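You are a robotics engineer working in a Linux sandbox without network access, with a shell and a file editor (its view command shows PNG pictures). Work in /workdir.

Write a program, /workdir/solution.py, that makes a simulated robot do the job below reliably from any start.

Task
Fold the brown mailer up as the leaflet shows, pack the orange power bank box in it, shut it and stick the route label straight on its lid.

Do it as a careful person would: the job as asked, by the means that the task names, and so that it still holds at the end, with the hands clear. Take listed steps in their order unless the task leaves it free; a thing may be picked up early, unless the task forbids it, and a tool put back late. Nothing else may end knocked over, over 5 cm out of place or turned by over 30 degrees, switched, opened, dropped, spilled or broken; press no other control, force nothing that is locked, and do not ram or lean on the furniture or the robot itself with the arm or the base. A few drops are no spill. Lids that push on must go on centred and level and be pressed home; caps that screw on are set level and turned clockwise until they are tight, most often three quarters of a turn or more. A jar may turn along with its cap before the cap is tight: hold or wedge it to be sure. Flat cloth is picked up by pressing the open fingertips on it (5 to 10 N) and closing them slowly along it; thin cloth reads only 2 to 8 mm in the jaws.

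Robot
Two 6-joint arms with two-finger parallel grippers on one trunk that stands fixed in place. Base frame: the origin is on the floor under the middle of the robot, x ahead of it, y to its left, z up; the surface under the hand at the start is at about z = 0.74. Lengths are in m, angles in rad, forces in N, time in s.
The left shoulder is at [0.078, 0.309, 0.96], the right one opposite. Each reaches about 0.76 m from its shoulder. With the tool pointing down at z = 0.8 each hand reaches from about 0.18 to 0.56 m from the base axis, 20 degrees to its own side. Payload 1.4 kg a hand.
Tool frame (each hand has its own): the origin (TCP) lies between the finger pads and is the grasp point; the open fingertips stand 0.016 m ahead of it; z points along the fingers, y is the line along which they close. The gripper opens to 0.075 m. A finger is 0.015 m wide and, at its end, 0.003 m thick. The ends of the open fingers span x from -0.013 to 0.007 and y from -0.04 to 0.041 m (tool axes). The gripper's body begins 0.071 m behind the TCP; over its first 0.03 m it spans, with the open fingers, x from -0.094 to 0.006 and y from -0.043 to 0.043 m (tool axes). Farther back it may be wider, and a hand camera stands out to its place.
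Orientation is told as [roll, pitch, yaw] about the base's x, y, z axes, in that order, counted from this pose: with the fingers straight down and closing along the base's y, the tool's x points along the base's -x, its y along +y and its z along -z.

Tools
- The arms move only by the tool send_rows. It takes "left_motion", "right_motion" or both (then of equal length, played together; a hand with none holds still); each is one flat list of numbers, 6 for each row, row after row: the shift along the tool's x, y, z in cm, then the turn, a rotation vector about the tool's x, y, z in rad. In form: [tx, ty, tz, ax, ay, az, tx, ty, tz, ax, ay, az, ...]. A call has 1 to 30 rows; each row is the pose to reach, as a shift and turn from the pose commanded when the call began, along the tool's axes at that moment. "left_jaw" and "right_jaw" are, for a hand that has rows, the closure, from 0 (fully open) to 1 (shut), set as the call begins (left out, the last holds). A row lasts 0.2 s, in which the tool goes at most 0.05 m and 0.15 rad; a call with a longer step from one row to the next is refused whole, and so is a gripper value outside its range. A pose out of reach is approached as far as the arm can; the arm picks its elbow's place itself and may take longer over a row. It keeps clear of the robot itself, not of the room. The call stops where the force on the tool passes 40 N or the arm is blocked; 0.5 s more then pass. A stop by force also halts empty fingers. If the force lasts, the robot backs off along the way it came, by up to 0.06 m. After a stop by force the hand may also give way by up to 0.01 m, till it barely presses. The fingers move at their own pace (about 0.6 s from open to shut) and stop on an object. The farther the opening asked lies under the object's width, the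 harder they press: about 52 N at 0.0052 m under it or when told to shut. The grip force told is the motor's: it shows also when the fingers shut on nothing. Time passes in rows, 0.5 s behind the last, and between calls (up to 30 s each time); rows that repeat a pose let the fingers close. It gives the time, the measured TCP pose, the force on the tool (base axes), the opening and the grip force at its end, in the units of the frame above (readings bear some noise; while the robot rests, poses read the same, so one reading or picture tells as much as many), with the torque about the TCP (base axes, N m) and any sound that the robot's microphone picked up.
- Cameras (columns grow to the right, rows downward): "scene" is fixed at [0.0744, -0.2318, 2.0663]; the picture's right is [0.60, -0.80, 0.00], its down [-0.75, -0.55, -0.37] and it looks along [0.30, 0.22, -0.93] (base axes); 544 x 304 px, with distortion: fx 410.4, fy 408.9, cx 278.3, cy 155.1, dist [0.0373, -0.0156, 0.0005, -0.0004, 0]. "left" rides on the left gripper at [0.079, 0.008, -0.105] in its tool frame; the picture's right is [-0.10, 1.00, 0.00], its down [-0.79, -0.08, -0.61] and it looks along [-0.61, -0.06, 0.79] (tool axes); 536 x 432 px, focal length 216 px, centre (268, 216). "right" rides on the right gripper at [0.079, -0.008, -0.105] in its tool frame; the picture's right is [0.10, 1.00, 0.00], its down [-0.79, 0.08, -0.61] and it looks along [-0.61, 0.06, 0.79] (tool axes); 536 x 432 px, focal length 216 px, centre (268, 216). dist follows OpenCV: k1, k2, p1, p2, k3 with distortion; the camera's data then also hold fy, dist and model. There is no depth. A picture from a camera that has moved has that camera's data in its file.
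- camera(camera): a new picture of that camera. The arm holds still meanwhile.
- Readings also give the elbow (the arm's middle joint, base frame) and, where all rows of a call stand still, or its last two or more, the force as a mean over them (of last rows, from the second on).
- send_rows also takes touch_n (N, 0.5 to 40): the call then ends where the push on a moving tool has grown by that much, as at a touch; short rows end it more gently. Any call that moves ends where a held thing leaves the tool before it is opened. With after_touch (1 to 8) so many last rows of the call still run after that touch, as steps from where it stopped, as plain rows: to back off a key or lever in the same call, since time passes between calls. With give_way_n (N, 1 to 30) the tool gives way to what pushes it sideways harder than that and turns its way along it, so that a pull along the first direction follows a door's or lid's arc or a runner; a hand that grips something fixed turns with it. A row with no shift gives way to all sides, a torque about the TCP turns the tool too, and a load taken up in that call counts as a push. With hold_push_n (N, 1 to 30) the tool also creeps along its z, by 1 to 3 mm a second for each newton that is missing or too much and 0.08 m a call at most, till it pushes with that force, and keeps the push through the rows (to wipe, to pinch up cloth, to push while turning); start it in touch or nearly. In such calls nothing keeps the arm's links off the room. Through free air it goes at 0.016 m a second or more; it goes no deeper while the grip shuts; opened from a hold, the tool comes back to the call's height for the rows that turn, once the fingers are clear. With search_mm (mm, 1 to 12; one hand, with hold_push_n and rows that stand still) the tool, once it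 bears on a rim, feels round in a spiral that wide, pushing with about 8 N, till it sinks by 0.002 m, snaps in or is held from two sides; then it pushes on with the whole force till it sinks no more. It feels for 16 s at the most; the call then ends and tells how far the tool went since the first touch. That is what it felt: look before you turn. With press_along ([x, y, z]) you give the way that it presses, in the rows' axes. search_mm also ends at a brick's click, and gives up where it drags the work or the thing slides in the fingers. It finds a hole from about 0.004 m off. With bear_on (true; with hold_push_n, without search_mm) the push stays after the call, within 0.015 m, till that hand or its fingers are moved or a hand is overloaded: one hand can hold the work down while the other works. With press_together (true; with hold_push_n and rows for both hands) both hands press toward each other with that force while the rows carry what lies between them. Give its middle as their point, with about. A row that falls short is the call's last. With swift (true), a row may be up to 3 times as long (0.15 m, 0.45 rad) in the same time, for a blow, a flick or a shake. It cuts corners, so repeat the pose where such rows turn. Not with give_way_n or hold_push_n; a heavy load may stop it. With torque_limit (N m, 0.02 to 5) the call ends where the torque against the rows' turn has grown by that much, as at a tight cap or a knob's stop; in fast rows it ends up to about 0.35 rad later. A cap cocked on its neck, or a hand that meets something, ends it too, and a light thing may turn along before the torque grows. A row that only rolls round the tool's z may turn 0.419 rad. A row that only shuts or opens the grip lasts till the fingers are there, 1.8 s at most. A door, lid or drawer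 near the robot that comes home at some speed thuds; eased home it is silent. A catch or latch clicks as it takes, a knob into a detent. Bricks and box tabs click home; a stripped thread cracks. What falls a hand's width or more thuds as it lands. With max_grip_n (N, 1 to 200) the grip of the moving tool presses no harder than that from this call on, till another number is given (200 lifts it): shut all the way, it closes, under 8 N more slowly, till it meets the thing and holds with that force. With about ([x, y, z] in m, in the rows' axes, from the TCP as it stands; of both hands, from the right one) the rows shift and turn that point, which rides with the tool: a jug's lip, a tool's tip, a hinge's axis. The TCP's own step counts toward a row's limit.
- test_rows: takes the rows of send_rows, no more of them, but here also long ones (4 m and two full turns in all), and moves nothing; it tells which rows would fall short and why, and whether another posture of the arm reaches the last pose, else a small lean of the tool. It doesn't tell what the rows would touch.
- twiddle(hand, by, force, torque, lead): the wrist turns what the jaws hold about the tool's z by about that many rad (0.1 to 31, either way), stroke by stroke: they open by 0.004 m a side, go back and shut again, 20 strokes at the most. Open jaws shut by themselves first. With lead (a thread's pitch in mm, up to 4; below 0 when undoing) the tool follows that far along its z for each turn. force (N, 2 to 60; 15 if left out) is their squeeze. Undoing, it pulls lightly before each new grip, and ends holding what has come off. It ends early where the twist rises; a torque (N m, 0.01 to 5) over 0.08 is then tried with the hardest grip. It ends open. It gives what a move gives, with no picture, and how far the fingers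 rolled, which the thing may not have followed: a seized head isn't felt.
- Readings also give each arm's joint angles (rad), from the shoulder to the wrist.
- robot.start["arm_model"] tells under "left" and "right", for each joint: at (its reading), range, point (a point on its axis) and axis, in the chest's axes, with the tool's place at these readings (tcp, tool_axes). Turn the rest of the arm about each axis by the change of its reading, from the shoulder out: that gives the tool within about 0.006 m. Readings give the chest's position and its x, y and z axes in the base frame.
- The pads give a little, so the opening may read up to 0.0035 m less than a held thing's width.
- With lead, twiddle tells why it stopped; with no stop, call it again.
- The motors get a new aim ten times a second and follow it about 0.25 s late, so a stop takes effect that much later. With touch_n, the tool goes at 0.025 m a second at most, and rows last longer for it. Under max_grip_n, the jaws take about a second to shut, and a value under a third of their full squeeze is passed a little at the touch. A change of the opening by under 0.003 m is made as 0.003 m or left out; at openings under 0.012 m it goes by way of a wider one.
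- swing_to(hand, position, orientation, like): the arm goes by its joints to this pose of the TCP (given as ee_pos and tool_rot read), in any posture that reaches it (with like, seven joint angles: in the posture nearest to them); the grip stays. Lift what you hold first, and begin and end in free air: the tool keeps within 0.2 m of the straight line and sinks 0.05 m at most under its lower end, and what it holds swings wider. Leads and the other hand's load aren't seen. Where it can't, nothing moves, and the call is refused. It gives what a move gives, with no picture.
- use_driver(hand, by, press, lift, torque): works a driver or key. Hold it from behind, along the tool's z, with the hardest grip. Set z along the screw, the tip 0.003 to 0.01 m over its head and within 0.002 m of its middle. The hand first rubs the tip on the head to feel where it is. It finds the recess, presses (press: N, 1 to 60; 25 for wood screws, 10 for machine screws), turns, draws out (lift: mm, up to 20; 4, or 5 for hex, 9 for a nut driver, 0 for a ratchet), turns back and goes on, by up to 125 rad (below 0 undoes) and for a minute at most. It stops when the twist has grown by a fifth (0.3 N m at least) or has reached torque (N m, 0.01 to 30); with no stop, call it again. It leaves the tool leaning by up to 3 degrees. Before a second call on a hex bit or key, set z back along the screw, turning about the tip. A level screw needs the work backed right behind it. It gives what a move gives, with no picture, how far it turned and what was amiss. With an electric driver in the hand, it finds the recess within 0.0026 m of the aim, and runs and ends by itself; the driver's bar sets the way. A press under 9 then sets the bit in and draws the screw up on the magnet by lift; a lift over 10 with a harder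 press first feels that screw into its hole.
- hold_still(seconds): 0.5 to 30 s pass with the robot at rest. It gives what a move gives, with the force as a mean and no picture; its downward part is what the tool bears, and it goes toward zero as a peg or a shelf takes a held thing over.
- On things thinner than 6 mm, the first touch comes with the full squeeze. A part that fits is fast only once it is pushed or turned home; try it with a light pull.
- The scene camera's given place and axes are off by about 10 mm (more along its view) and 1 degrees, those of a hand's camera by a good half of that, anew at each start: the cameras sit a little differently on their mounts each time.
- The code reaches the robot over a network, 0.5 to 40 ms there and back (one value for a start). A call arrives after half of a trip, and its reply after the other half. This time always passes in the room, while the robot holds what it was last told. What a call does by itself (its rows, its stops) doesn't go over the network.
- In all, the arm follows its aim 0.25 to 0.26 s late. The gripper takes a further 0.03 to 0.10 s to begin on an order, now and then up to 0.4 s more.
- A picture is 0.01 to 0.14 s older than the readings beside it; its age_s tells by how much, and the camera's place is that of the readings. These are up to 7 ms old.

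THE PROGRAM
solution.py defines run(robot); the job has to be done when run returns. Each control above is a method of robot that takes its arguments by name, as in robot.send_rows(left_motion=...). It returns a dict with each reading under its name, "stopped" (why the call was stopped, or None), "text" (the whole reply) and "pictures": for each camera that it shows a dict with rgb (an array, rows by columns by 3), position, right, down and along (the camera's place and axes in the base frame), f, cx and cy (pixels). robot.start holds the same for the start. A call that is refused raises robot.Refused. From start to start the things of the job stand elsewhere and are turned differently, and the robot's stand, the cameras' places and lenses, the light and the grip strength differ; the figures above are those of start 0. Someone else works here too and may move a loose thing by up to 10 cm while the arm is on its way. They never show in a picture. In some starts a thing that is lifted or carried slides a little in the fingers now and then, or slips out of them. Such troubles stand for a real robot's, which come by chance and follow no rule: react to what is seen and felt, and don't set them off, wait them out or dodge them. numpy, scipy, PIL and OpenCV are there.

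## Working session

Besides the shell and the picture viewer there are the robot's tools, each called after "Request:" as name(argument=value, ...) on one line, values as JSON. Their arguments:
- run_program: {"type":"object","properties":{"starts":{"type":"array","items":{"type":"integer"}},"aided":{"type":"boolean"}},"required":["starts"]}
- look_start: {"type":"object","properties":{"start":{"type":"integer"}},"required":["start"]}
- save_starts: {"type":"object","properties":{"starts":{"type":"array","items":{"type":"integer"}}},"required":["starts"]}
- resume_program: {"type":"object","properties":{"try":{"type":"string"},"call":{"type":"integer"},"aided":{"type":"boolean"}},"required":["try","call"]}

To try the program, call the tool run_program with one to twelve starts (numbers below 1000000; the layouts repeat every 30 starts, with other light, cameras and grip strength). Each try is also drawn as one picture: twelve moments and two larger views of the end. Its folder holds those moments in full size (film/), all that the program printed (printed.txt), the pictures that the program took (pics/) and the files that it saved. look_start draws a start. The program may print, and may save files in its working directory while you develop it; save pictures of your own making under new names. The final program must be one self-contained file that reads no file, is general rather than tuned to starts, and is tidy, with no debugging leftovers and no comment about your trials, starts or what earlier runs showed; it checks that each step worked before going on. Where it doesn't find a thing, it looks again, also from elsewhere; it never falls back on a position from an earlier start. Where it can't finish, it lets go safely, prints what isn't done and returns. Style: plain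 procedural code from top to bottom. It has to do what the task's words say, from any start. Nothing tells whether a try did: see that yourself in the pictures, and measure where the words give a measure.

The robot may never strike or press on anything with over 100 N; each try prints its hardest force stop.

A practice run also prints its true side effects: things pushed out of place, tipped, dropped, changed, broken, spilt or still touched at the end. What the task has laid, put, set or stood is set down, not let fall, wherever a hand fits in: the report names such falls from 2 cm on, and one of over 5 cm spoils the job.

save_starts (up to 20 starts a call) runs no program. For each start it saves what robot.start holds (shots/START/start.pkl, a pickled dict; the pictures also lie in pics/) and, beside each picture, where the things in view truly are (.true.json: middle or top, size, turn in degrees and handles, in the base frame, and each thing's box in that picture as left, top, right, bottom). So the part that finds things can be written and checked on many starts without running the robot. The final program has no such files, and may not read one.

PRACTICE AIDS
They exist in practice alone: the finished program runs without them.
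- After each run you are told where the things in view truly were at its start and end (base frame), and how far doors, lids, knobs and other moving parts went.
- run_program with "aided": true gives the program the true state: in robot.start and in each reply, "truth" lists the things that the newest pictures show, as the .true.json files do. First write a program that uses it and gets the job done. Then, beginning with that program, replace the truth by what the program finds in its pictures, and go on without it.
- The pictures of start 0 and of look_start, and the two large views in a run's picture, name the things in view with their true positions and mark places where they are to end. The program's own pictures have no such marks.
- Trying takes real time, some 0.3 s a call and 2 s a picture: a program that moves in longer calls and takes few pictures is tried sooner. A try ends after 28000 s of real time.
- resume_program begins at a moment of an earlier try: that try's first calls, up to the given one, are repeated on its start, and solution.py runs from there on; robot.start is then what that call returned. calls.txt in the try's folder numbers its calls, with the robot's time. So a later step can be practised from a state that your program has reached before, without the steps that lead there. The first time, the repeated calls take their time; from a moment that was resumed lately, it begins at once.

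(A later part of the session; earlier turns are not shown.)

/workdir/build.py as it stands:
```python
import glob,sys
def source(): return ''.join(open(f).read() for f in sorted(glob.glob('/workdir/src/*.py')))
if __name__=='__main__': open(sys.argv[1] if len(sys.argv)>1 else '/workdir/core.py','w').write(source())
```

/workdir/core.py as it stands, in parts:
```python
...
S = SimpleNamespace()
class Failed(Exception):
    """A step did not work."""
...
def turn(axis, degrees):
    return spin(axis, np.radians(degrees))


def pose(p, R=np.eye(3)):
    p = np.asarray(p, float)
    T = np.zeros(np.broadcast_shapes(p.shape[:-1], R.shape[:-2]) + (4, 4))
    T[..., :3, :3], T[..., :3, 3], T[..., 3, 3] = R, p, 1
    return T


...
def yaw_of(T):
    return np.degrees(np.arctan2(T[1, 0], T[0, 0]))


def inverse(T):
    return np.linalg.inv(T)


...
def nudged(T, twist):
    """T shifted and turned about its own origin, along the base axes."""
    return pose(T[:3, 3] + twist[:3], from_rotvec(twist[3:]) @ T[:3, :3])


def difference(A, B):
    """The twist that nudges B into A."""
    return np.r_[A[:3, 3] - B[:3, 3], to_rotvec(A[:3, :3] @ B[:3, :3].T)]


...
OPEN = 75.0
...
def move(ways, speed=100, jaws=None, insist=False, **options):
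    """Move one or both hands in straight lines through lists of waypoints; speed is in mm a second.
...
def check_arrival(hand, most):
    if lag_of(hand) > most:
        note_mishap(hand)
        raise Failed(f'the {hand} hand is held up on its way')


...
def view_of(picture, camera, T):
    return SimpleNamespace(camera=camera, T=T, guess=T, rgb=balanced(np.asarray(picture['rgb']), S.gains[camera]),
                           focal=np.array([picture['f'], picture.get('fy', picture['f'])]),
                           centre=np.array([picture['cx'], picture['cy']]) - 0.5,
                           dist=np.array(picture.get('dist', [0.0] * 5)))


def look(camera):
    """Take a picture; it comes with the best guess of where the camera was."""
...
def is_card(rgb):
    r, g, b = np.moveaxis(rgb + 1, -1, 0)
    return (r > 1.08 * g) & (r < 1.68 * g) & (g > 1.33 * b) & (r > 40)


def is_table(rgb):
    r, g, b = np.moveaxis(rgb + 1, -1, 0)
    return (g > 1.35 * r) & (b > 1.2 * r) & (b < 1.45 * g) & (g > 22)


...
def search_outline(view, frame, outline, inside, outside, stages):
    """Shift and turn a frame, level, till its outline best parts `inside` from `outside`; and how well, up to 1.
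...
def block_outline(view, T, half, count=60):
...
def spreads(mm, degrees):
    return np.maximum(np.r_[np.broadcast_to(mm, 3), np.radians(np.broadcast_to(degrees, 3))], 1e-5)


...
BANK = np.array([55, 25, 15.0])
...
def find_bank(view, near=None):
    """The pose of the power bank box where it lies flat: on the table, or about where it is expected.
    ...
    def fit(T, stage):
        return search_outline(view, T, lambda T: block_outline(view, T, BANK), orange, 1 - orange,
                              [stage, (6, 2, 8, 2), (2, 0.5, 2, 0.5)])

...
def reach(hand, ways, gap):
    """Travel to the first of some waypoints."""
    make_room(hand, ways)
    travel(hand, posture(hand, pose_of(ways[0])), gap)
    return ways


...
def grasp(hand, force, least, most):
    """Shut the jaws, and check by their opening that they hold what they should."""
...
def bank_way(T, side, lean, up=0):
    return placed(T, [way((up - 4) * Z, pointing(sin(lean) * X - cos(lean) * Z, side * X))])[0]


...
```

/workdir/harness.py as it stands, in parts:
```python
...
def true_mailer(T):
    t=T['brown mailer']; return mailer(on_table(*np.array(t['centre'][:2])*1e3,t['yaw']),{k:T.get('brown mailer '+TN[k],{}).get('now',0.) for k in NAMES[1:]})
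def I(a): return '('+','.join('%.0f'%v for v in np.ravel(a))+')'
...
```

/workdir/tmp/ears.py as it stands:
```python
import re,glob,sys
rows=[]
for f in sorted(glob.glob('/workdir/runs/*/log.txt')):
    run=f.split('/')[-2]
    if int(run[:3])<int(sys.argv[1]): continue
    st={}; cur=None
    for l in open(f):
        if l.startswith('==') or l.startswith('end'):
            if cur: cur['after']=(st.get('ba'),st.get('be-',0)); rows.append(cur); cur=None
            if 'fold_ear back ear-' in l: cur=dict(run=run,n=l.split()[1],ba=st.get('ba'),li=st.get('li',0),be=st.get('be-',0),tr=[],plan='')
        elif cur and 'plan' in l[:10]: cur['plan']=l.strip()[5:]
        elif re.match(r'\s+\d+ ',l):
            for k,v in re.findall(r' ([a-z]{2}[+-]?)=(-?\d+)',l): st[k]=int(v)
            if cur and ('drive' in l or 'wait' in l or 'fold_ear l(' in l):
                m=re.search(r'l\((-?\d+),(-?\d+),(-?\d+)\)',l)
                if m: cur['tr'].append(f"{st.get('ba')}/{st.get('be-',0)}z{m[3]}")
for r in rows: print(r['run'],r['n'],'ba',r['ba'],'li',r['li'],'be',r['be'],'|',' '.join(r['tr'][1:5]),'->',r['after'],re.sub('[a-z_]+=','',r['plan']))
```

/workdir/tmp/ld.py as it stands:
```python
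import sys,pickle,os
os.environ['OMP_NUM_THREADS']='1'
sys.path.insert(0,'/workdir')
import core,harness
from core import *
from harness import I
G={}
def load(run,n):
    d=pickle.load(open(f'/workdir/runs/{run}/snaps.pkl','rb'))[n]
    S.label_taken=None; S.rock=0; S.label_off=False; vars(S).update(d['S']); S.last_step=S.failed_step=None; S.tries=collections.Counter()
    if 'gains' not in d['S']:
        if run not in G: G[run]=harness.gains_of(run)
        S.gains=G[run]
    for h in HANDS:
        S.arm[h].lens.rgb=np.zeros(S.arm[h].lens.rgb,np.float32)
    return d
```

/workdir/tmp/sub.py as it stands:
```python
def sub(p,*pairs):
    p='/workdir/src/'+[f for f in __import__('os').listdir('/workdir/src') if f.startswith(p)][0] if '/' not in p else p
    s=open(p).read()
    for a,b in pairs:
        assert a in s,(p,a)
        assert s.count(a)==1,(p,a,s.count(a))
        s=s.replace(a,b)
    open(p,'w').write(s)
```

```bash
cd /workdir && PYTHONPATH=tmp python - <<'E'
from sub import sub
sub('d_',('''    card = is_card(view.rgb)
    return search_outline(view, m.box, outline, card, is_table(view.rgb) + 0.3 * ~card, stages)
''','''    card, table = is_card(view.rgb), is_table(view.rgb)
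    fringe = cv2.dilate(card.astype(np.uint8), np.ones((3, 3))) * ~table
    return search_outline(view, m.box, outline, np.maximum(card, 0.7 * fringe), table + 0.3 * ~card, stages)
'''))
sub('f_',("spreads(7, 2)).max() > 1","spreads(9, 2.5)).max() > 1"))
E
python build.py; cat src/k_bank.py; cat src/c_motion.py
```

```text
# ---------------------------------------------------------------- the power bank box

def bank_way(T, side, lean, up=0):
    return placed(T, [way((up - 4) * Z, pointing(sin(lean) * X - cos(lean) * Z, side * X))])[0]


def take_bank(hand, k):
    """Grip the power bank box by its long sides, after a last look at it; give the pose that it had."""
    T = S.things['bank'][0]
    reach(hand, [bank_way(T, **k, up=65)], OPEN)
    del S.things['bank']
    view = look(hand)
    seen = find_bank(view, T)
    if seen is None or np.linalg.norm(difference(seen, T)[:3]) > 18:
        seen = find_bank(view)
        if seen is not None:
            S.things['bank'] = (seen, BANK)
        raise Failed('the power bank box is not where it was')
    move({hand: [bank_way(seen, **k, up=40), bank_way(seen, **k)]}, 60)
    grasp(hand, 15, 44, 54)
    S.arm[hand].load = np.c_[apply(inverse(pose_of(bank_way(seen, **k))) @ seen, np.outer([-35, 0, 35], X)), [27] * 3]
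    S.bank_taken = (k, seen)
    return seen


def set_bank_down(hand, k, T):
    if not 44 < S.arm[hand].gap < 54:
        raise Failed('the power bank box has slipped out')
    move({hand: [bank_way(T, **k, up=6)]}, 60)
    move({hand: [bank_way(T, **k, up=-3)]}, 25)
    check_arrival(hand, 17)
    set_jaws(hand, 62, 200)
    S.arm[hand].busy, S.arm[hand].load = False, NO_LOAD
    move({hand: [bank_way(T, **k, up=85)]}, 80)
    return find_bank(look(hand), T)


def put_bank_back(hand):
    k, T = S.bank_taken
    reach(hand, [bank_way(T, **k, up=45)], None)
    set_bank_down(hand, k, T)


def bank_is_clear():
    """Whether the power bank box lies well to the left of where the mailer will be folded, and in easy reach."""
    T = S.things['bank'][0]
    return apply(T, BANK * [(1, 1, 0), (1, -1, 0), (-1, 1, 0), (-1, -1, 0)])[:, 1].min() > 450 and 410 < T[0, 3] < 540


def room_at_bank(hand, T, side, lean):
    return ease(hand, [bank_way(T, side, lean, up) for up in (3, 65)], OPEN, at='bank')


def park_bank():
    here = S.things['bank'][0]
    others = [block for name, block in S.things.items() if name != 'bank'] + blocks_of(S.mailer)

    def place(x, y, turned):
        return pose(x * X + y * Y + (TABLE + 15) * Z, pointing(Z, here[:3, 0], turned))

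    def plan(m, hand):
        def rooms(side, lean, **where):
            there = place(**where)
            ends = apply(there, np.outer([-30, 0, 30], X))
            return [room_at_bank(hand, T, side, lean) for T in (here, there)] + [
                within_table(ends).min(1) - 25, gap_to_blocks((ends, np.full(3, 40)), others), ends[..., 1].min(1) - 495]
        return search(rooms, 16, side=[1, -1], lean=(-45, 0, 45),
                      x=(435, 470, 515), y=(500, 550, 640), turned=(-120, 0, 120))

    hand, best = best_hand(plan, S.mailer)
    k = agreed(best)
    there = place(k.pop('x'), k.pop('y'), k.pop('turned'))
    here = take_bank(hand, k)
    move({hand: [bank_way(T, **k, up=22) for T in (here, there)]}, 120)
    seen = set_bank_down(hand, k, there)
    S.things['bank'] = (find(find_bank, 'the power bank box') if seen is None else seen, BANK)


def in_mailer(m, turned):
    return m.box @ pose(18 * Z, pointing(Z, X, turned))


def plan_packing(m, hand):
    here, walls = S.things['bank'][0], blocks_of(m, 'lid', 'wing', 'tuck', 'outer', 'top', 'inner')
    return search(lambda turned, **k: [
        room_at_bank(hand, here, **k),
        ease(hand, [bank_way(in_mailer(m, turned), **k, up=up) for up in (0, 40, 80)], 55, walls)],
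        side=[1, -1], turned=[0, 180], lean=(-35, 0, 35))


def pack_bank():
    hand, plan = best_hand(plan_packing, S.mailer)
    if plan.room < -6:
        return park_bank()
    k = plan.options
    turned = k.pop('turned')
    park(OTHER[hand])
    here = take_bank(hand, k)
    move({hand: [bank_way(here, **k, up=45)]}, 80)
    ways = approach(hand, lambda m: [bank_way(in_mailer(m, turned), **k, up=78)], None)
    move({hand: ways})
    there = in_mailer(S.mailer, turned)
    seen = set_bank_down(hand, k, there)
    if seen is None:
        raise Failed('the power bank box is not to be seen in the mailer')
    S.packed = True
    observe()


# ---------------------------------------------------------------- moving

def way(p, R, tip=TIP, push=(0, 0, 0)):
    """A waypoint: the tool's point `tip` lies at p, its axes are R, and it bears on things with `push`."""
    return SimpleNamespace(p=np.array(p, float), R=R, tip=np.array(tip, float), push=np.array(push, float))


def placed(frame, ways):
    """Waypoints given in a frame, in the base frame."""
    R = frame[..., :3, :3]
    return [way(frame[..., :3, 3] + rotated(R, w.p), R @ w.R, w.tip, rotated(R, w.push)) for w in ways]


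def shifted(w, by=0, back=0):
    """A waypoint without its push, shifted, and drawn back along the fingers."""
    return way(w.p + by - back * w.R[..., 2], w.R, w.tip)


def way_now(hand):
    T = forward(hand, S.arm[hand].q)
    return way(apply(T, TIP), T[:3, :3])


def pose_of(w):
    return pose(w.p - rotated(w.R, w.tip), w.R)


def take_readings(reply):
    for hand in HANDS:
        arm = S.arm[hand]
        R = Rotation.from_euler('xyz', reply[hand + '_tool_rot']).as_matrix() @ DOWN
        arm.read = motor_angles(hand, pose(np.array(reply[hand + '_ee_pos']) * 1e3, R))
        if not np.abs(arm.read - np.array(reply[hand + '_joint angles'])[JOINTS]).max() < 0.004:
            arm.read = np.array(reply[hand + '_joint angles'])[JOINTS]
        arm.gap, arm.squeeze = reply[hand + '_finger_gap'] * 1e3, reply[hand + '_finger_force']
    S.clicks += 'click' in reply['text']


def restart_from_readings(hand, command=None):
    """Plan on from where the arm is; `command` is the pose that it was last told, if not that same one."""
    arm = S.arm[hand]
    arm.command = told_pose(hand, arm.read) if command is None else command
    arm.aim, arm.lead = arm.read, np.nan_to_num(motor_angles(hand, arm.command) - arm.read)
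    arm.q, arm.push, arm.extra = arm.read + misreading(hand, arm.read), np.zeros(3), 0


def where_it_fell_short(hand, poses, text):
    """The command that a call left a hand with, when one of its rows could not be finished."""
    row = int(re.search(r'out of reach.*?row (\d+)', text)[1])
    short = re.search(hand + r' hand out of reach.*?short by ([\d.]+) m and ([\d.]+) rad', text)
    step = difference(poses[row - 1], poses[row])
    lacking = 1e3 * float(short[1]) + 300 * float(short[2]) if short else 0
    return nudged(poses[row], step * min(1, lacking / (np.linalg.norm(step[:3]) + 300 * np.linalg.norm(step[3:]) + 0.1)))


def note_mishap(hand):
    S.arm[hand].mishaps = np.vstack([S.arm[hand].mishaps, S.arm[hand].read])


def send(aims, jaws=None, **options):
    """Run the motors through lists of aims, leading each joint by the lag that its friction causes."""
    poses, sources = {hand: [S.arm[hand].command] for hand in aims}, []
    for k in range(len(next(iter(aims.values())))):
        steps = {}
        for hand in aims:
            arm, change = S.arm[hand], aims[hand][k] - S.arm[hand].aim
            arm.aim = aims[hand][k]
            lead = trailing(hand, arm.aim, change) + np.sign(change) * BACKLASH
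            arm.lead = np.where(np.abs(change) > 3e-4, lead, arm.lead)
            steps[hand] = difference(told_pose(hand, np.clip(arm.aim + arm.lead, LOW, HIGH)), poses[hand][-1])
        rows = 1 + int(max(max(np.linalg.norm(d[:3]) / 48, np.linalg.norm(d[3:]) / 0.145) for d in steps.values()))
        sources += [k] * rows
        for hand, step in steps.items():
            poses[hand] += [nudged(poses[hand][-1], step * (i + 1) / rows) for i in range(rows)]
    for first in range(0, len(sources), 30):
        call = dict(options)
        for hand in aims:
            batch = inverse(S.arm[hand].command) @ np.array(poses[hand][1:][first:first + 30])
            S.arm[hand].command = poses[hand][1:][first:first + 30][-1]
            call[hand + '_motion'] = np.c_[batch[:, :3, 3] / 10, to_rotvec(batch[:, :3, :3])].ravel().tolist()
            if hand in (jaws or {}):
                call[hand + '_jaw'] = float(1 - jaws[hand] / OPEN)
        try:
            reply = S.robot.send_rows(**call)
        except S.robot.Refused as reason:
            for hand in aims:
                restart_from_readings(hand, poses[hand][first])
            raise Failed(reason)
        take_readings(reply)
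        for hand in aims:
            if re.search(f'{hand} hand(.: the force|.: the arm| out of reach)', reply['text']):
                note_mishap(hand)
        if reply['stopped']:
            for hand in HANDS:
                S.arm[hand].command, S.arm[hand].lost = told_pose(hand, S.arm[hand].read), True
            cut = re.search(r'row (\d+).*held thing left', reply['stopped'])
            if cut and not any(S.arm[hand].busy and f'({hand} hand)' in reply['stopped'] for hand in HANDS):
                for hand in HANDS:
                    if hand not in aims and S.arm[hand].busy:
                        send({hand: [S.arm[hand].aim]})
                return send({hand: aims[hand][sources[first + int(cut[1]) - 1]:] for hand in aims}, jaws, **options)
            for hand in HANDS:
                restart_from_readings(hand)
            raise Failed(reply['stopped'])
        if 'out of reach' in reply['text']:
            reached = {hand: where_it_fell_short(hand, poses[hand][first:], reply['text']) for hand in aims}
            lacking = max(np.linalg.norm(difference(T, S.arm[hand].command) / spreads(2, 1)) for hand, T in reached.items())
            for hand in aims:
                if lacking > 1:
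                    restart_from_readings(hand)
                S.arm[hand].command, S.arm[hand].lost = reached[hand], True
            if lacking > 1:
                raise Failed('the arm fell short of a pose')


def motor_aims(hand, q, tip=TIP, push=(0, 0, 0)):
    """What the motors must read for the arm to take postures and push there, short of counting as blocked."""
    T, axes, points = chain(hand, q)
    torques = load_torques(axes, points, apply(T, tip), push)
    torques = torques / np.maximum(1, np.abs(torques / STIFFNESS).max(-1, keepdims=True) / 0.14)
    return q - misreading(hand, q) + torques * (1 / STIFFNESS + SAG)


def move(ways, speed=100, jaws=None, insist=False, **options):
    """Move one or both hands in straight lines through lists of waypoints; speed is in mm a second.

    With `insist`, the hands go on making up for what drive() has found them to lack.
    """
    for hand in ways:
        S.arm[hand].extra = S.arm[hand].extra * insist
    aims = {hand: [] for hand in ways}
    state = {hand: (S.arm[hand].q, S.arm[hand].push) for hand in ways}
    for i in range(max(map(len, ways.values()))):
        legs, rows = {}, 1
        for hand in ways:
            w, (q, push) = ways[hand][min(i, len(ways[hand]) - 1)], state[hand]
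            begin = forward(hand, q) @ pose(w.tip)
            step = difference(pose(w.p, w.R), begin)
            legs[hand] = (w, begin, step, push)
            rows = max(rows, np.linalg.norm(step[:3]) / (0.2 * speed), np.linalg.norm(step[3:]) / 0.08,
                       np.linalg.norm(w.push - push) / 4)
        shares = np.linspace(0, 1, int(np.ceil(rows - 1e-3)) + 1)[1:]
        for hand, (w, begin, step, push) in legs.items():
            q = posture(hand, np.array([nudged(begin, step * t) for t in shares]) @ pose(-w.tip))
            if joint_margin(q).min() < -0.03:
                raise Failed(f'the {hand} hand cannot reach {np.round(w.p)}')
            aims[hand] += list(motor_aims(hand, q, w.tip, push + (w.push - push) * shares[:, None]) + S.arm[hand].extra)
            state[hand] = (q[-1], w.push)
    for hand in ways:
        S.arm[hand].q, S.arm[hand].push = state[hand]
    send(aims, jaws, **options)


def drive(ways, most=20, speed=60):
    """Go through waypoints against a springy load, making up after each for what an arm lacks, by `most` mm at most."""
    for step in zip(*ways.values()):
        move({hand: [w] for hand, w in zip(ways, step)}, speed, insist=True)
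        for hand, w in zip(ways, step):
            arm = S.arm[hand]
            extra = arm.extra + 0.8 * (arm.q - posture(hand, tool_pose(hand)))
            arm.extra = extra * min(1, most / max(np.linalg.norm(apply(forward(hand, arm.q + extra), w.tip) - w.p), 1))


def lag_of(hand):
    return np.linalg.norm(apply(tool_pose(hand), TIP) - way_now(hand).p)


def check_arrival(hand, most):
    if lag_of(hand) > most:
        note_mishap(hand)
        raise Failed(f'the {hand} hand is held up on its way')


def bear_down(hand, ways, speed):
    """Go through waypoints that end in a push. Friction counts toward the force limit, so after a stop push less."""
    try:
        move({hand: ways}, speed)
    except Failed:
        move({hand: [way(ways[-1].p, ways[-1].R, ways[-1].tip, ways[-1].push / 2)]}, speed)
    check_arrival(hand, 20)


def set_jaws(hand, gap, force=None):
    options = {} if force is None else {'max_grip_n': force}
    send({hand: [S.arm[hand].aim]}, {hand: gap}, **options)


def wait(seconds):
    take_readings(S.robot.hold_still(seconds=seconds))


def settle(hand):
    """In free air, take out what the arm still lacks to its aim."""
    arm = S.arm[hand]
    for _ in range(2):
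        lacking = arm.aim - arm.read
        if np.linalg.norm(apply(forward(hand, arm.aim), TIP) - apply(forward(hand, arm.read), TIP)) < 1.5:
            return
        lag, rest = arm.lead + lacking, trailing(hand, arm.aim, 0)
        friction = trailing(hand, arm.aim, 1) - rest
        turned_back = rest + np.sign(lacking) * np.clip(np.abs(lag - rest), 0.75 * friction, 1.25 * friction)
        arm.lead = np.where(lacking * (arm.lead - rest) > 0, lag, np.where(np.abs(lacking) > 0.003, turned_back, arm.lead))
        send({hand: [arm.aim]})


def clearance(hand, q, gap, blocks):
    """How far postures keep from the table, the trunk, the other arm and the blocks."""
    own = stance(hand, q, q - misreading(hand, q), gap)
    return np.minimum.reduce([gap_to_table(own[0]), gap_to_blocks(own[0], blocks), gap_to_body(own),
                              gap_between(own, stance_now(OTHER[hand]))])


def joint_path(hand, corners, per_row=1):
    """Postures along straight lines in joint space, so many to a row."""
    path = []
    for a, b in zip(corners, corners[1:]):
        probe = forward(hand, np.linspace(a, b, 9))
        length = np.linalg.norm(np.diff(probe[:, :3, 3], axis=0), axis=1).sum()
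        rows = int(max(length / 38, np.linalg.norm(b - a) / 0.13)) + 1
        path += list(np.linspace(a, b, rows * per_row + 1)[1:])


def stopovers(hand, begin, goal, count):
    """Random postures above and behind those on the direct way between two."""
    random = np.random.default_rng(S.failures)
    T = forward(hand, begin + (goal - begin) * np.clip(random.uniform(-1, 2, (count, 1)), 0, 1))
    fingers, spread = T[:, :3, 2], random.uniform(0.1, 1, (count, 1))
    shift = spread * (Z * random.uniform(0, 300, (count, 1)) + random.normal(0, 50, (count, 3)))
    tilt = spread * (np.cross(Z, fingers) * random.random((count, 1)) + random.normal(0, 0.25, (count, 3)))
    places = T[:, :3, 3] + shift - fingers * random.uniform(0, 90, (count, 1))
    q = posture(hand, pose(places, from_rotvec(tilt) @ T[:, :3, :3]))
    return q[joint_margin(q) > 0.05]


def free_path(hand, goal, gap, blocks):
    """A short path in joint space that keeps 25 mm clear, or near its two ends as far as they do."""
    ends = np.array([S.arm[hand].q, goal])
    room, places = clearance(hand, ends, gap, blocks), forward(hand, ends)[:, :3, 3]

    def is_free(q, gain):
        away = np.linalg.norm(forward(hand, q)[:, None, :3, 3] - places, axis=-1)
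        return clearance(hand, q, gap, blocks) >= np.minimum(25, (room - 2 + gain * away).min(1))

    for count, gain in ((100, 0.1), (200, 0.03), (400, 0)):
        nodes = stopovers(hand, *ends, count)
        nodes = np.vstack([ends, nodes[is_free(nodes, 2 * gain)]])
        cost = np.linalg.norm(nodes[:, None] - nodes, axis=-1) ** 1.2 + 0.4
        checked = set()
        for _ in range(400):
            lengths, toward = dijkstra(cost, indices=1, return_predecessors=True)
            if lengths[0] > 100:
                break
            route = [0]
            while route[-1] != 1:
                route.append(toward[route[-1]])
            for leg in set(zip(route, route[1:])) - checked:
                if is_free(joint_path(hand, nodes[list(leg)], 3), gain).all():
                    checked.add(leg)
                else:
                    cost[leg] = cost[leg[::-1]] = 1e3
            if checked >= set(zip(route, route[1:])):
                return joint_path(hand, nodes[route])
    raise Failed(f'the {hand} hand has no free way')


def travel(hand, goal, gap=None):
    """Bring a hand through free air to a posture, and its jaws to an opening."""
    arm = S.arm[hand]
    if arm.busy and not len(arm.load):
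        raise Failed(f'the {hand} hand has not let go')
    if joint_margin(goal) < -0.03:
        raise Failed(f'the {hand} hand cannot reach its goal')
    path = free_path(hand, goal, max(arm.gap, gap or 0), obstacles() + blocks_of(S.mailer))
    arm.q, arm.push, arm.extra = goal, np.zeros(3), 0
    send({hand: list(motor_aims(hand, np.vstack([path, goal])))}, None if gap is None else {hand: gap})
    if arm.lost:
        command_anew(hand)


def command_anew(hand):
    """After a call that was cut short, make sure of the commanded pose again by naming one."""
    T = told_pose(hand, S.arm[hand].aim)
    try:
        take_readings(S.robot.swing_to(hand=hand, position=(T[:3, 3] / 1e3).tolist(),
                                       orientation=Rotation.from_matrix(T[:3, :3] @ DOWN).as_euler('xyz').tolist(),
                                       like=np.insert(S.arm[hand].aim, 2, 0).tolist()))
    except S.robot.Refused:
        return
    restart_from_readings(hand, T)
    S.arm[hand].lost = False


def parking(hand):
    """A posture beside the trunk, swung out as far as it takes to leave the scene camera a clear view of the work."""
    work = GRID[35:125:6, 95:325:6].reshape(-1, 3)
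    weights = np.where(np.abs(work[:, 1] - 100) < 260, 1, 0.3)

    def cost(q):
        balls, (_, shoulder, elbow, *_) = arm_balls(hand, q, OPEN), chain(hand, q)[2]
        balls = np.vstack([balls[0], np.linspace(shoulder, elbow, 5)]), np.r_[balls[1], [50] * 5] + 10
        return np.average(hidden(S.scene[:3, 3], work, balls), weights=weights) - 0.06 * q[0] + 0.2 * q[1]

    return min((np.array([-swing, 0.05 + lean, 1.74 - 1.2 * lean, 1.36 + 0.2 * lean, 1.57, -0.36])
                for swing in np.arange(0.9, 2.35, 0.1) for lean in (0, 0.25, 0.5)), key=cost)


def park(hand, gap=None):
    if np.abs(S.arm[hand].q - S.arm[hand].parking).max() > 0.15:
        travel(hand, S.arm[hand].parking, gap)


def obstacles():
    return list(S.things.values())


# ---------------------------------------------------------------- planning

def ease(hand, ways, gap=0, blocks=(), other=None, at=None):
    """The room that a hand has along waypoints: in its joints, and to the trunk, things, blocks and the other arm.

    The fingertips may touch the table and the blocks, and the hand may come close to the thing that it is `at`.
    Postures in which the arm has been stopped before count as cramped.
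    Waypoints may hold many variants; each gets its own number.
    """
    q = posture(hand, np.array(np.broadcast_arrays(*map(pose_of, ways))).reshape(len(ways), -1, 4, 4))
    aims = motor_aims(hand, q, TIP, np.array(np.broadcast_arrays(*[w.push for w in ways])).reshape(len(ways), -1, 3))
    balls, _ = own = stance(hand, q, aims, gap)
    body = (balls[0][..., 6:, :], balls[1][6:])
    rooms = [150 * joint_margin(q), 150 * joint_margin(aims), 50 * (q[..., 2] - 0.55), gap_to_body(own),
             gap_to_table(body) + 8, gap_to_blocks(body, blocks) + 8]
    mishaps = np.exp(-((q[..., None, :] - S.arm[hand].mishaps) ** 2).sum(-1) / 0.3 ** 2).sum(-1)
    rooms.append(np.maximum(40 - 22 * mishaps, -2))
    rooms += [gap_to_blocks(balls, [block]) + (12 if name == at else -5) for name, block in S.things.items()]
    if other:
        rooms.append(gap_between(own, other))
    room = np.nan_to_num(np.min(np.broadcast_arrays(*rooms), 0), nan=-150)
    return room.min(0) - 2 * np.log(np.exp((room.min(0) - room) / 10).mean(0))


def stance_at(hand, ways, gap):
    """A stance that covers an arm at each of some waypoints, before it pushes there and while it does."""
    q = posture(hand, np.array([pose_of(w) for w in ways]))
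    pushing = [motor_aims(hand, at, w.tip, w.push) for at, w in zip(q, ways) if w.push.any()]
    return as_one(stance(hand, q, np.vstack([motor_aims(hand, q)] + pushing), gap))


def search(rooms, rounds=10, **options):
    """Pick the options that leave the most room. Each is a list of values, or a tuple: least, most liked and most.

    rooms(**options) gets a column of values for each option, and gives some rooms for each row; the least counts.
    """
    random = np.random.default_rng(S.failures)
    smooth = np.array([isinstance(option, tuple) for option in options.values()])
    liked = np.array([(o[1] - o[0]) / (o[2] - o[0]) if isinstance(o, tuple) else 0 for o in options.values()])

    def values(shares):
        return {name: mix(o[0], o[2], share) if isinstance(o, tuple) else np.array(o)[(share * len(o)).astype(int)]
                for (name, o), share in zip(options.items(), shares)}

    fresh, pool = random.random((120, len(options))), np.zeros((0, len(options) + 2))
    fresh[:16, smooth] = liked[smooth]
    for _ in range(rounds):
        room = np.min(np.broadcast_arrays(*rooms(**values(fresh.T[..., None])), fresh[:, 0] + 25), 0)
        merit = np.minimum(room, 25) - 6 * np.abs(fresh - liked)[:, smooth].sum(1)
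        pool = np.vstack([pool, np.c_[merit, room, fresh]])
        pool = pool[np.argsort(-pool[:, 0])[:14]]
        if pool[0, 0] > 24:
            break
        a, b, c = pool[random.integers([[6], [14], [14]], size=(3, 40)), 2:]
        fresh = np.where(smooth, np.clip(a + 0.6 * (b - c) + random.normal(0, 0.04, a.shape), 0, 1), a)
    return SimpleNamespace(room=pool[0, 1], merit=pool[0, 0], options=values(pool[0, 2:]))


def best_hand(planner, m):
    """The hand for which planner(m, hand) gives the better plan, and that plan."""
    return max(((hand, planner(m, hand)) for hand in HANDS), key=lambda choice: choice[1].merit)


def agreed(plan):
    """A plan's options, if it leaves enough room."""
    if plan.room < -6:
        raise Failed('there is no room for the hand')
    return plan.options
```

```bash
cd /workdir && python tmp/t_find.py new 170 155 162 90017 180 193 90014 12; python tmp/ears.py 105 | tail -40
```

```text
193 orange:None
90014 route :None
105_start108 311 ba 91 li -24 be -45 | 89/110z22 81/134z27 81/155z24 81/152z23 -> (81, 86) 24 52 52 18 17 35
105_start138 309 ba 91 li -24 be -45 | 90/109z21 81/136z24 81/159z26 81/153z23 -> (81, 85) 24 52 54 18 21 36
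105_start145 345 ba 93 li -22 be -45 | 89/110z20 81/136z26 81/158z26 81/152z22 -> (81, 88) 24 50 55 25 25 50
105_start163 273 ba 91 li -21 be -44 | 88/112z22 82/132z24 81/154z25 81/152z23 -> (81, 88) 24 51 54 25 24 52
105_start186 259 ba 90 li -23 be -43 | 88/107z22 82/131z25 82/161z28 82/153z23 -> (82, 84) 25 52 56 22 17 46
105_start500009 303 ba 92 li -22 be -45 | 90/110z19 83/134z24 81/158z24 81/151z21 -> (81, 85) 24 50 55 20 28 43
```

```bash
cd /workdir && grep '^==\|^!!' runs/105_start103/log.txt | cut -c1-130 | head -30; grep -h "take_bank>move" runs/10[05]*/log.txt runs/09[6-9]*/log.txt | grep -o "[lr]([^)]*)e([^)]*)" | sed 's/.*e(/(/' | tr '\n' ' '
```

```text
== 82 park_bank at (491,-25,-123) t=137 cpu=17
!! 87 park_bank went wrong: the left hand got no proper grip
== 114 park_bank at (493,-25,-123) t=213 cpu=21
!! 116 park_bank went wrong: the power bank box is not where it was
== 147 park_bank at (493,-25,-123) t=282 cpu=26
!! 149 park_bank went wrong: the power bank box is not where it was
== 179 park_bank at (492,-24,-123) t=346 cpu=32
!! 181 park_bank went wrong: the power bank box is not where it was
== 209 park_bank at (493,-25,-123) t=412 cpu=37
!! 211 park_bank went wrong: the power bank box is not where it was
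!! 242 Not done: the power bank box is in the way
(-3,-1,-1) (-3,-1,0) (-2,1,2) (-4,2,1) (-2,-1,2) (-3,-1,0) (-0,0,3) (-1,-2,1) (-2,-1,1) (-3,-1,2) (-3,1,-1) (-2,0,0) (-3,-1,19) (-4,-1,-1) (-3,2,1) (-2,-1,0) (-2,-0,1) (-4,1,-0) (-3,-3,-1) (-3,-2,-0) (-2,-0,-0) (-2,0,0) (-3,-2,1) (-4,2,-1) (-2,0,0) (-3,-3,-1) (-1,-3,-0) (-3,-2,2) (-2,-3,0) (-2,1,0) (-1,-1,0) (-2,-2,-0) (-3,-1,-0) (-4,1,-1) (-1,-3,-0) (-1,-2,-1) (-1,-1,1) (-2,-1,-0) (-2,-1,1) (-1,-6,-0) (-2,-1,-0) (-1,-2,0) (-3,-3,-1) (-3,-0,1) (-3,-0,-0) (-3,-0,2) (-2,-3,-0) (-4,-1,-0) (-5,-1,-1) (-0,0,1) (-2,-1,1) (-1,-1,1) (-2,1,0) (-2,-0,2) (-4,-2,-1) (-2,-0,1) (-2,-2,0) (-2,-3,-0) (-3,3,2) (-3,-2,-0) (-2,-0,-0) (-3,-3,-1) (-1,-3,1) (-2,0,-2) (-2,-0,-0) 
```

```bash
cd /workdir && PYTHONPATH=tmp python - <<'E'
from sub import sub
sub('e_',('''    """The pose of the power bank box where it lies flat: on the table, or about where it is expected.

''','''    """The pose of the power bank box: on the table, or about where it is expected. It may have tipped onto its side.

'''),('''    def fit(T, stage):
        return search_outline(view, T, lambda T: block_outline(view, T, BANK), orange, 1 - orange,
                              [stage, (6, 2, 8, 2), (2, 0.5, 2, 0.5)])
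''','''    def fit(T, stage):
        flat, tipped = (search_outline(view, T, lambda T: block_outline(view, T @ lying, BANK), orange, 1 - orange,
                                       [stage, (6, 2, 8, 2), (2, 0.5, 2, 0.5)])
                        for lying in (np.eye(4), pose(10 * Z, turn(X, 90))))
        return tipped if tipped[1] > flat[1] + 0.15 else flat
'''))
sub('k_',('''def take_bank(hand, k):
    """Grip the power bank box by its long sides, after a last look at it; give the pose that it had."""
    T = S.things['bank'][0]
    reach(hand, [bank_way(T, **k, up=65)], OPEN)
    del S.things['bank']
    view = look(hand)
    seen = find_bank(view, T)
    if seen is None or np.linalg.norm(difference(seen, T)[:3]) > 18:
        seen = find_bank(view)
        if seen is not None:
            S.things['bank'] = (seen, BANK)
        raise Failed('the power bank box is not where it was')
    move({hand: [bank_way(seen, **k, up=40), bank_way(seen, **k)]}, 60)
    grasp(hand, 15, 44, 54)
''','''def bank_still_at(hand, T):
    """The pose of the power bank box as a hand over it sees it, if that is about as expected."""
    view = look(hand)
    seen = find_bank(view, T)
    if seen is not None and np.linalg.norm(difference(seen, T)[:3]) < 18:
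        return seen
    seen = find_bank(view)
    if seen is not None:
        S.things['bank'] = (seen, BANK)
    raise Failed('the power bank box is not where it was')


def holds_bank(hand):
    return len(S.arm[hand].load) and 24 < S.arm[hand].gap < 54


def take_bank(hand, k):
    """Grip the power bank box by its long sides, looking at it on the way down; give the pose that it had."""
    reach(hand, [bank_way(S.things['bank'][0], **k, up=65)], OPEN)
    seen = S.things.pop('bank')[0]
    for heights in ([42], [30, 0]):
        seen = bank_still_at(hand, seen)
        move({hand: [bank_way(seen, **k, up=up) for up in heights]}, 60)
    check_arrival(hand, 11)
    grasp(hand, 15, 24, 54)
'''),("    if not 44 < S.arm[hand].gap < 54:","    if not holds_bank(hand):"))
sub('g_',("    if len(arm.load) and 44 < arm.gap < 54:","    if holds_bank(hand):"))
E
grep -n "\.load" src/*.py; python build.py; cat > tmp/t_tip.py <<'E'
import sys; sys.path.insert(0,'/workdir/tmp')
from ld import *
so=core.search_outline; L=[]
def spy(*a):
    r=so(*a); L.append(r[1]); return r
core.search_outline=spy
rng=np.random.default_rng(0)
for run in sys.argv[1:]:
    P=pickle.load(open(f'/workdir/runs/{run}/pics.pkl','rb'))['pics']; ns=sorted(pickle.load(open(f'/workdir/runs/{run}/snaps.pkl','rb')))
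    for p in P:
        if 'take_bank' not in p['where'] and 'set_bank_down' not in p['where']: continue
        load(run,max(k for k in ns if k<=p['n'])); S.mailer=harness.true_mailer(p['truth'])
        v=view_of(dict(p['picture'],rgb=cv2.imdecode(p['picture']['rgb'],1)),p['camera'],p['T']); t=p['truth']['orange power bank box']; c=np.array(t['centre'])*1e3
        T=pose([*c[:2],min(c[2],758)-3*(c[2]>760)],turn(Z,t['yaw'])); L.clear()
        r=core.find_bank(v,nudged(T,np.r_[rng.uniform(-8,8,2),0,0,0,.1]))
        print(run[4:],p['n'],p['where'].split('>')[1][:4],'z%.0f'%c[2],np.round(L,2).tolist(),None if r is None else I([*(r-T)[:2,3],yaw_of(inverse(T)@r)]))
E
python tmp/t_tip.py $(ls runs | grep '^105' | grep -v 147)
```

```text
src/b_arm.py:122:    balls = np.vstack([fingers, PALM_BALLS, S.arm[hand].load])
src/c_motion.py:270:    if arm.busy and not len(arm.load):
src/g_observe.py:170:    S.arm[hand].busy, S.arm[hand].load = False, NO_LOAD
src/g_observe.py:183:    arm.busy, arm.load = False, NO_LOAD
src/k_bank.py:20:    return len(S.arm[hand].load) and 24 < S.arm[hand].gap < 54
src/k_bank.py:32:    S.arm[hand].load = np.c_[apply(inverse(pose_of(bank_way(seen, **k))) @ seen, np.outer([-35, 0, 35], X)), [27] * 3]
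src/k_bank.py:44:    S.arm[hand].busy, S.arm[hand].load = False, NO_LOAD
src/m_label.py:89:    S.arm['right'].load = np.c_[apply(label_in_hand(k), [(-15, 18, 0), (15, 18, 0)]), [24, 24]]
src/m_label.py:127:    S.labelled, S.label_taken, S.arm['right'].load = True, None, NO_LOAD
start103 84 park z755 [0.8600000143051147, 0.4300000071525574] (0,-1,-1)
start103 116 park z765 [0.4300000071525574, 0.8799999952316284] (1,-1,-0)
start103 149 park z765 [0.41999998688697815, 0.8799999952316284] (1,-0,-0)
start103 181 park z765 [0.38999998569488525, 0.8199999928474426] (1,-0,-0)
start103 211 park z765 [0.41999998688697815, 0.8999999761581421] (1,-1,-0)
start108 98 park z755 [0.9100000262260437, 0.3700000047683716] (2,2,-0)
start108 107 park z755 [0.8399999737739563, 0.33000001311302185] (1,2,0)
start108 479 pack z755 [0.8500000238418579, 0.38999998569488525] (0,3,0)
start108 492 pack z758 [0.6100000143051147, 0.33000001311302185] (2,-0,-0)
start138 83 park z755 [0.8999999761581421, 0.3700000047683716] (1,1,-0)
start138 92 park z755 [0.8399999737739563, 0.4000000059604645] (0,2,0)
start138 472 pack z755 [0.8999999761581421, 0.4399999976158142] (-1,2,0)
start138 485 pack z758 [0.6800000071525574, 0.3700000047683716] (0,0,-0)
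start145 83 park z755 [0.8500000238418579, 0.46000000834465027] (-2,2,-0)
start145 92 park z755 [0.8100000023841858, 0.5] (-4,0,0)
start145 523 pack z755 [0.8500000238418579, 0.4699999988079071] (-3,2,1)
start145 536 pack z758 [0.7300000190734863, 0.4399999976158142] (-2,1,-0)
start163 85 park z755 [0.8399999737739563, 0.33000001311302185] (-1,-1,-1)
start163 94 park z755 [0.7599999904632568, 0.41999998688697815] (-1,-1,-0)
start163 423 pack z755 [0.8500000238418579, 0.3199999928474426] (-1,-0,-0)
start163 436 pack z758 [0.5199999809265137, 0.36000001430511475] (-1,-2,-1)
start186 84 park z755 [0.8399999737739563, 0.41999998688697815] (0,-0,0)
start186 93 park z755 [0.7599999904632568, 0.4300000071525574] (0,2,0)
start186 428 pack z755 [0.8199999928474426, 0.44999998807907104] (-0,2,0)
start186 441 pack z758 [0.5699999928474426, 0.4000000059604645] (-1,-1,-1)
start500009 83 park z755 [0.8799999952316284, 0.4099999964237213] (0,0,0)
start500009 92 park z755 [0.8899999856948853, 0.41999998688697815] (1,1,-0)
start500009 462 pack z755 [0.8199999928474426, 0.3400000035762787] (0,1,-0)
start500009 476 pack z758 [0.5799999833106995, 0.4000000059604645] (0,1,-0)
```

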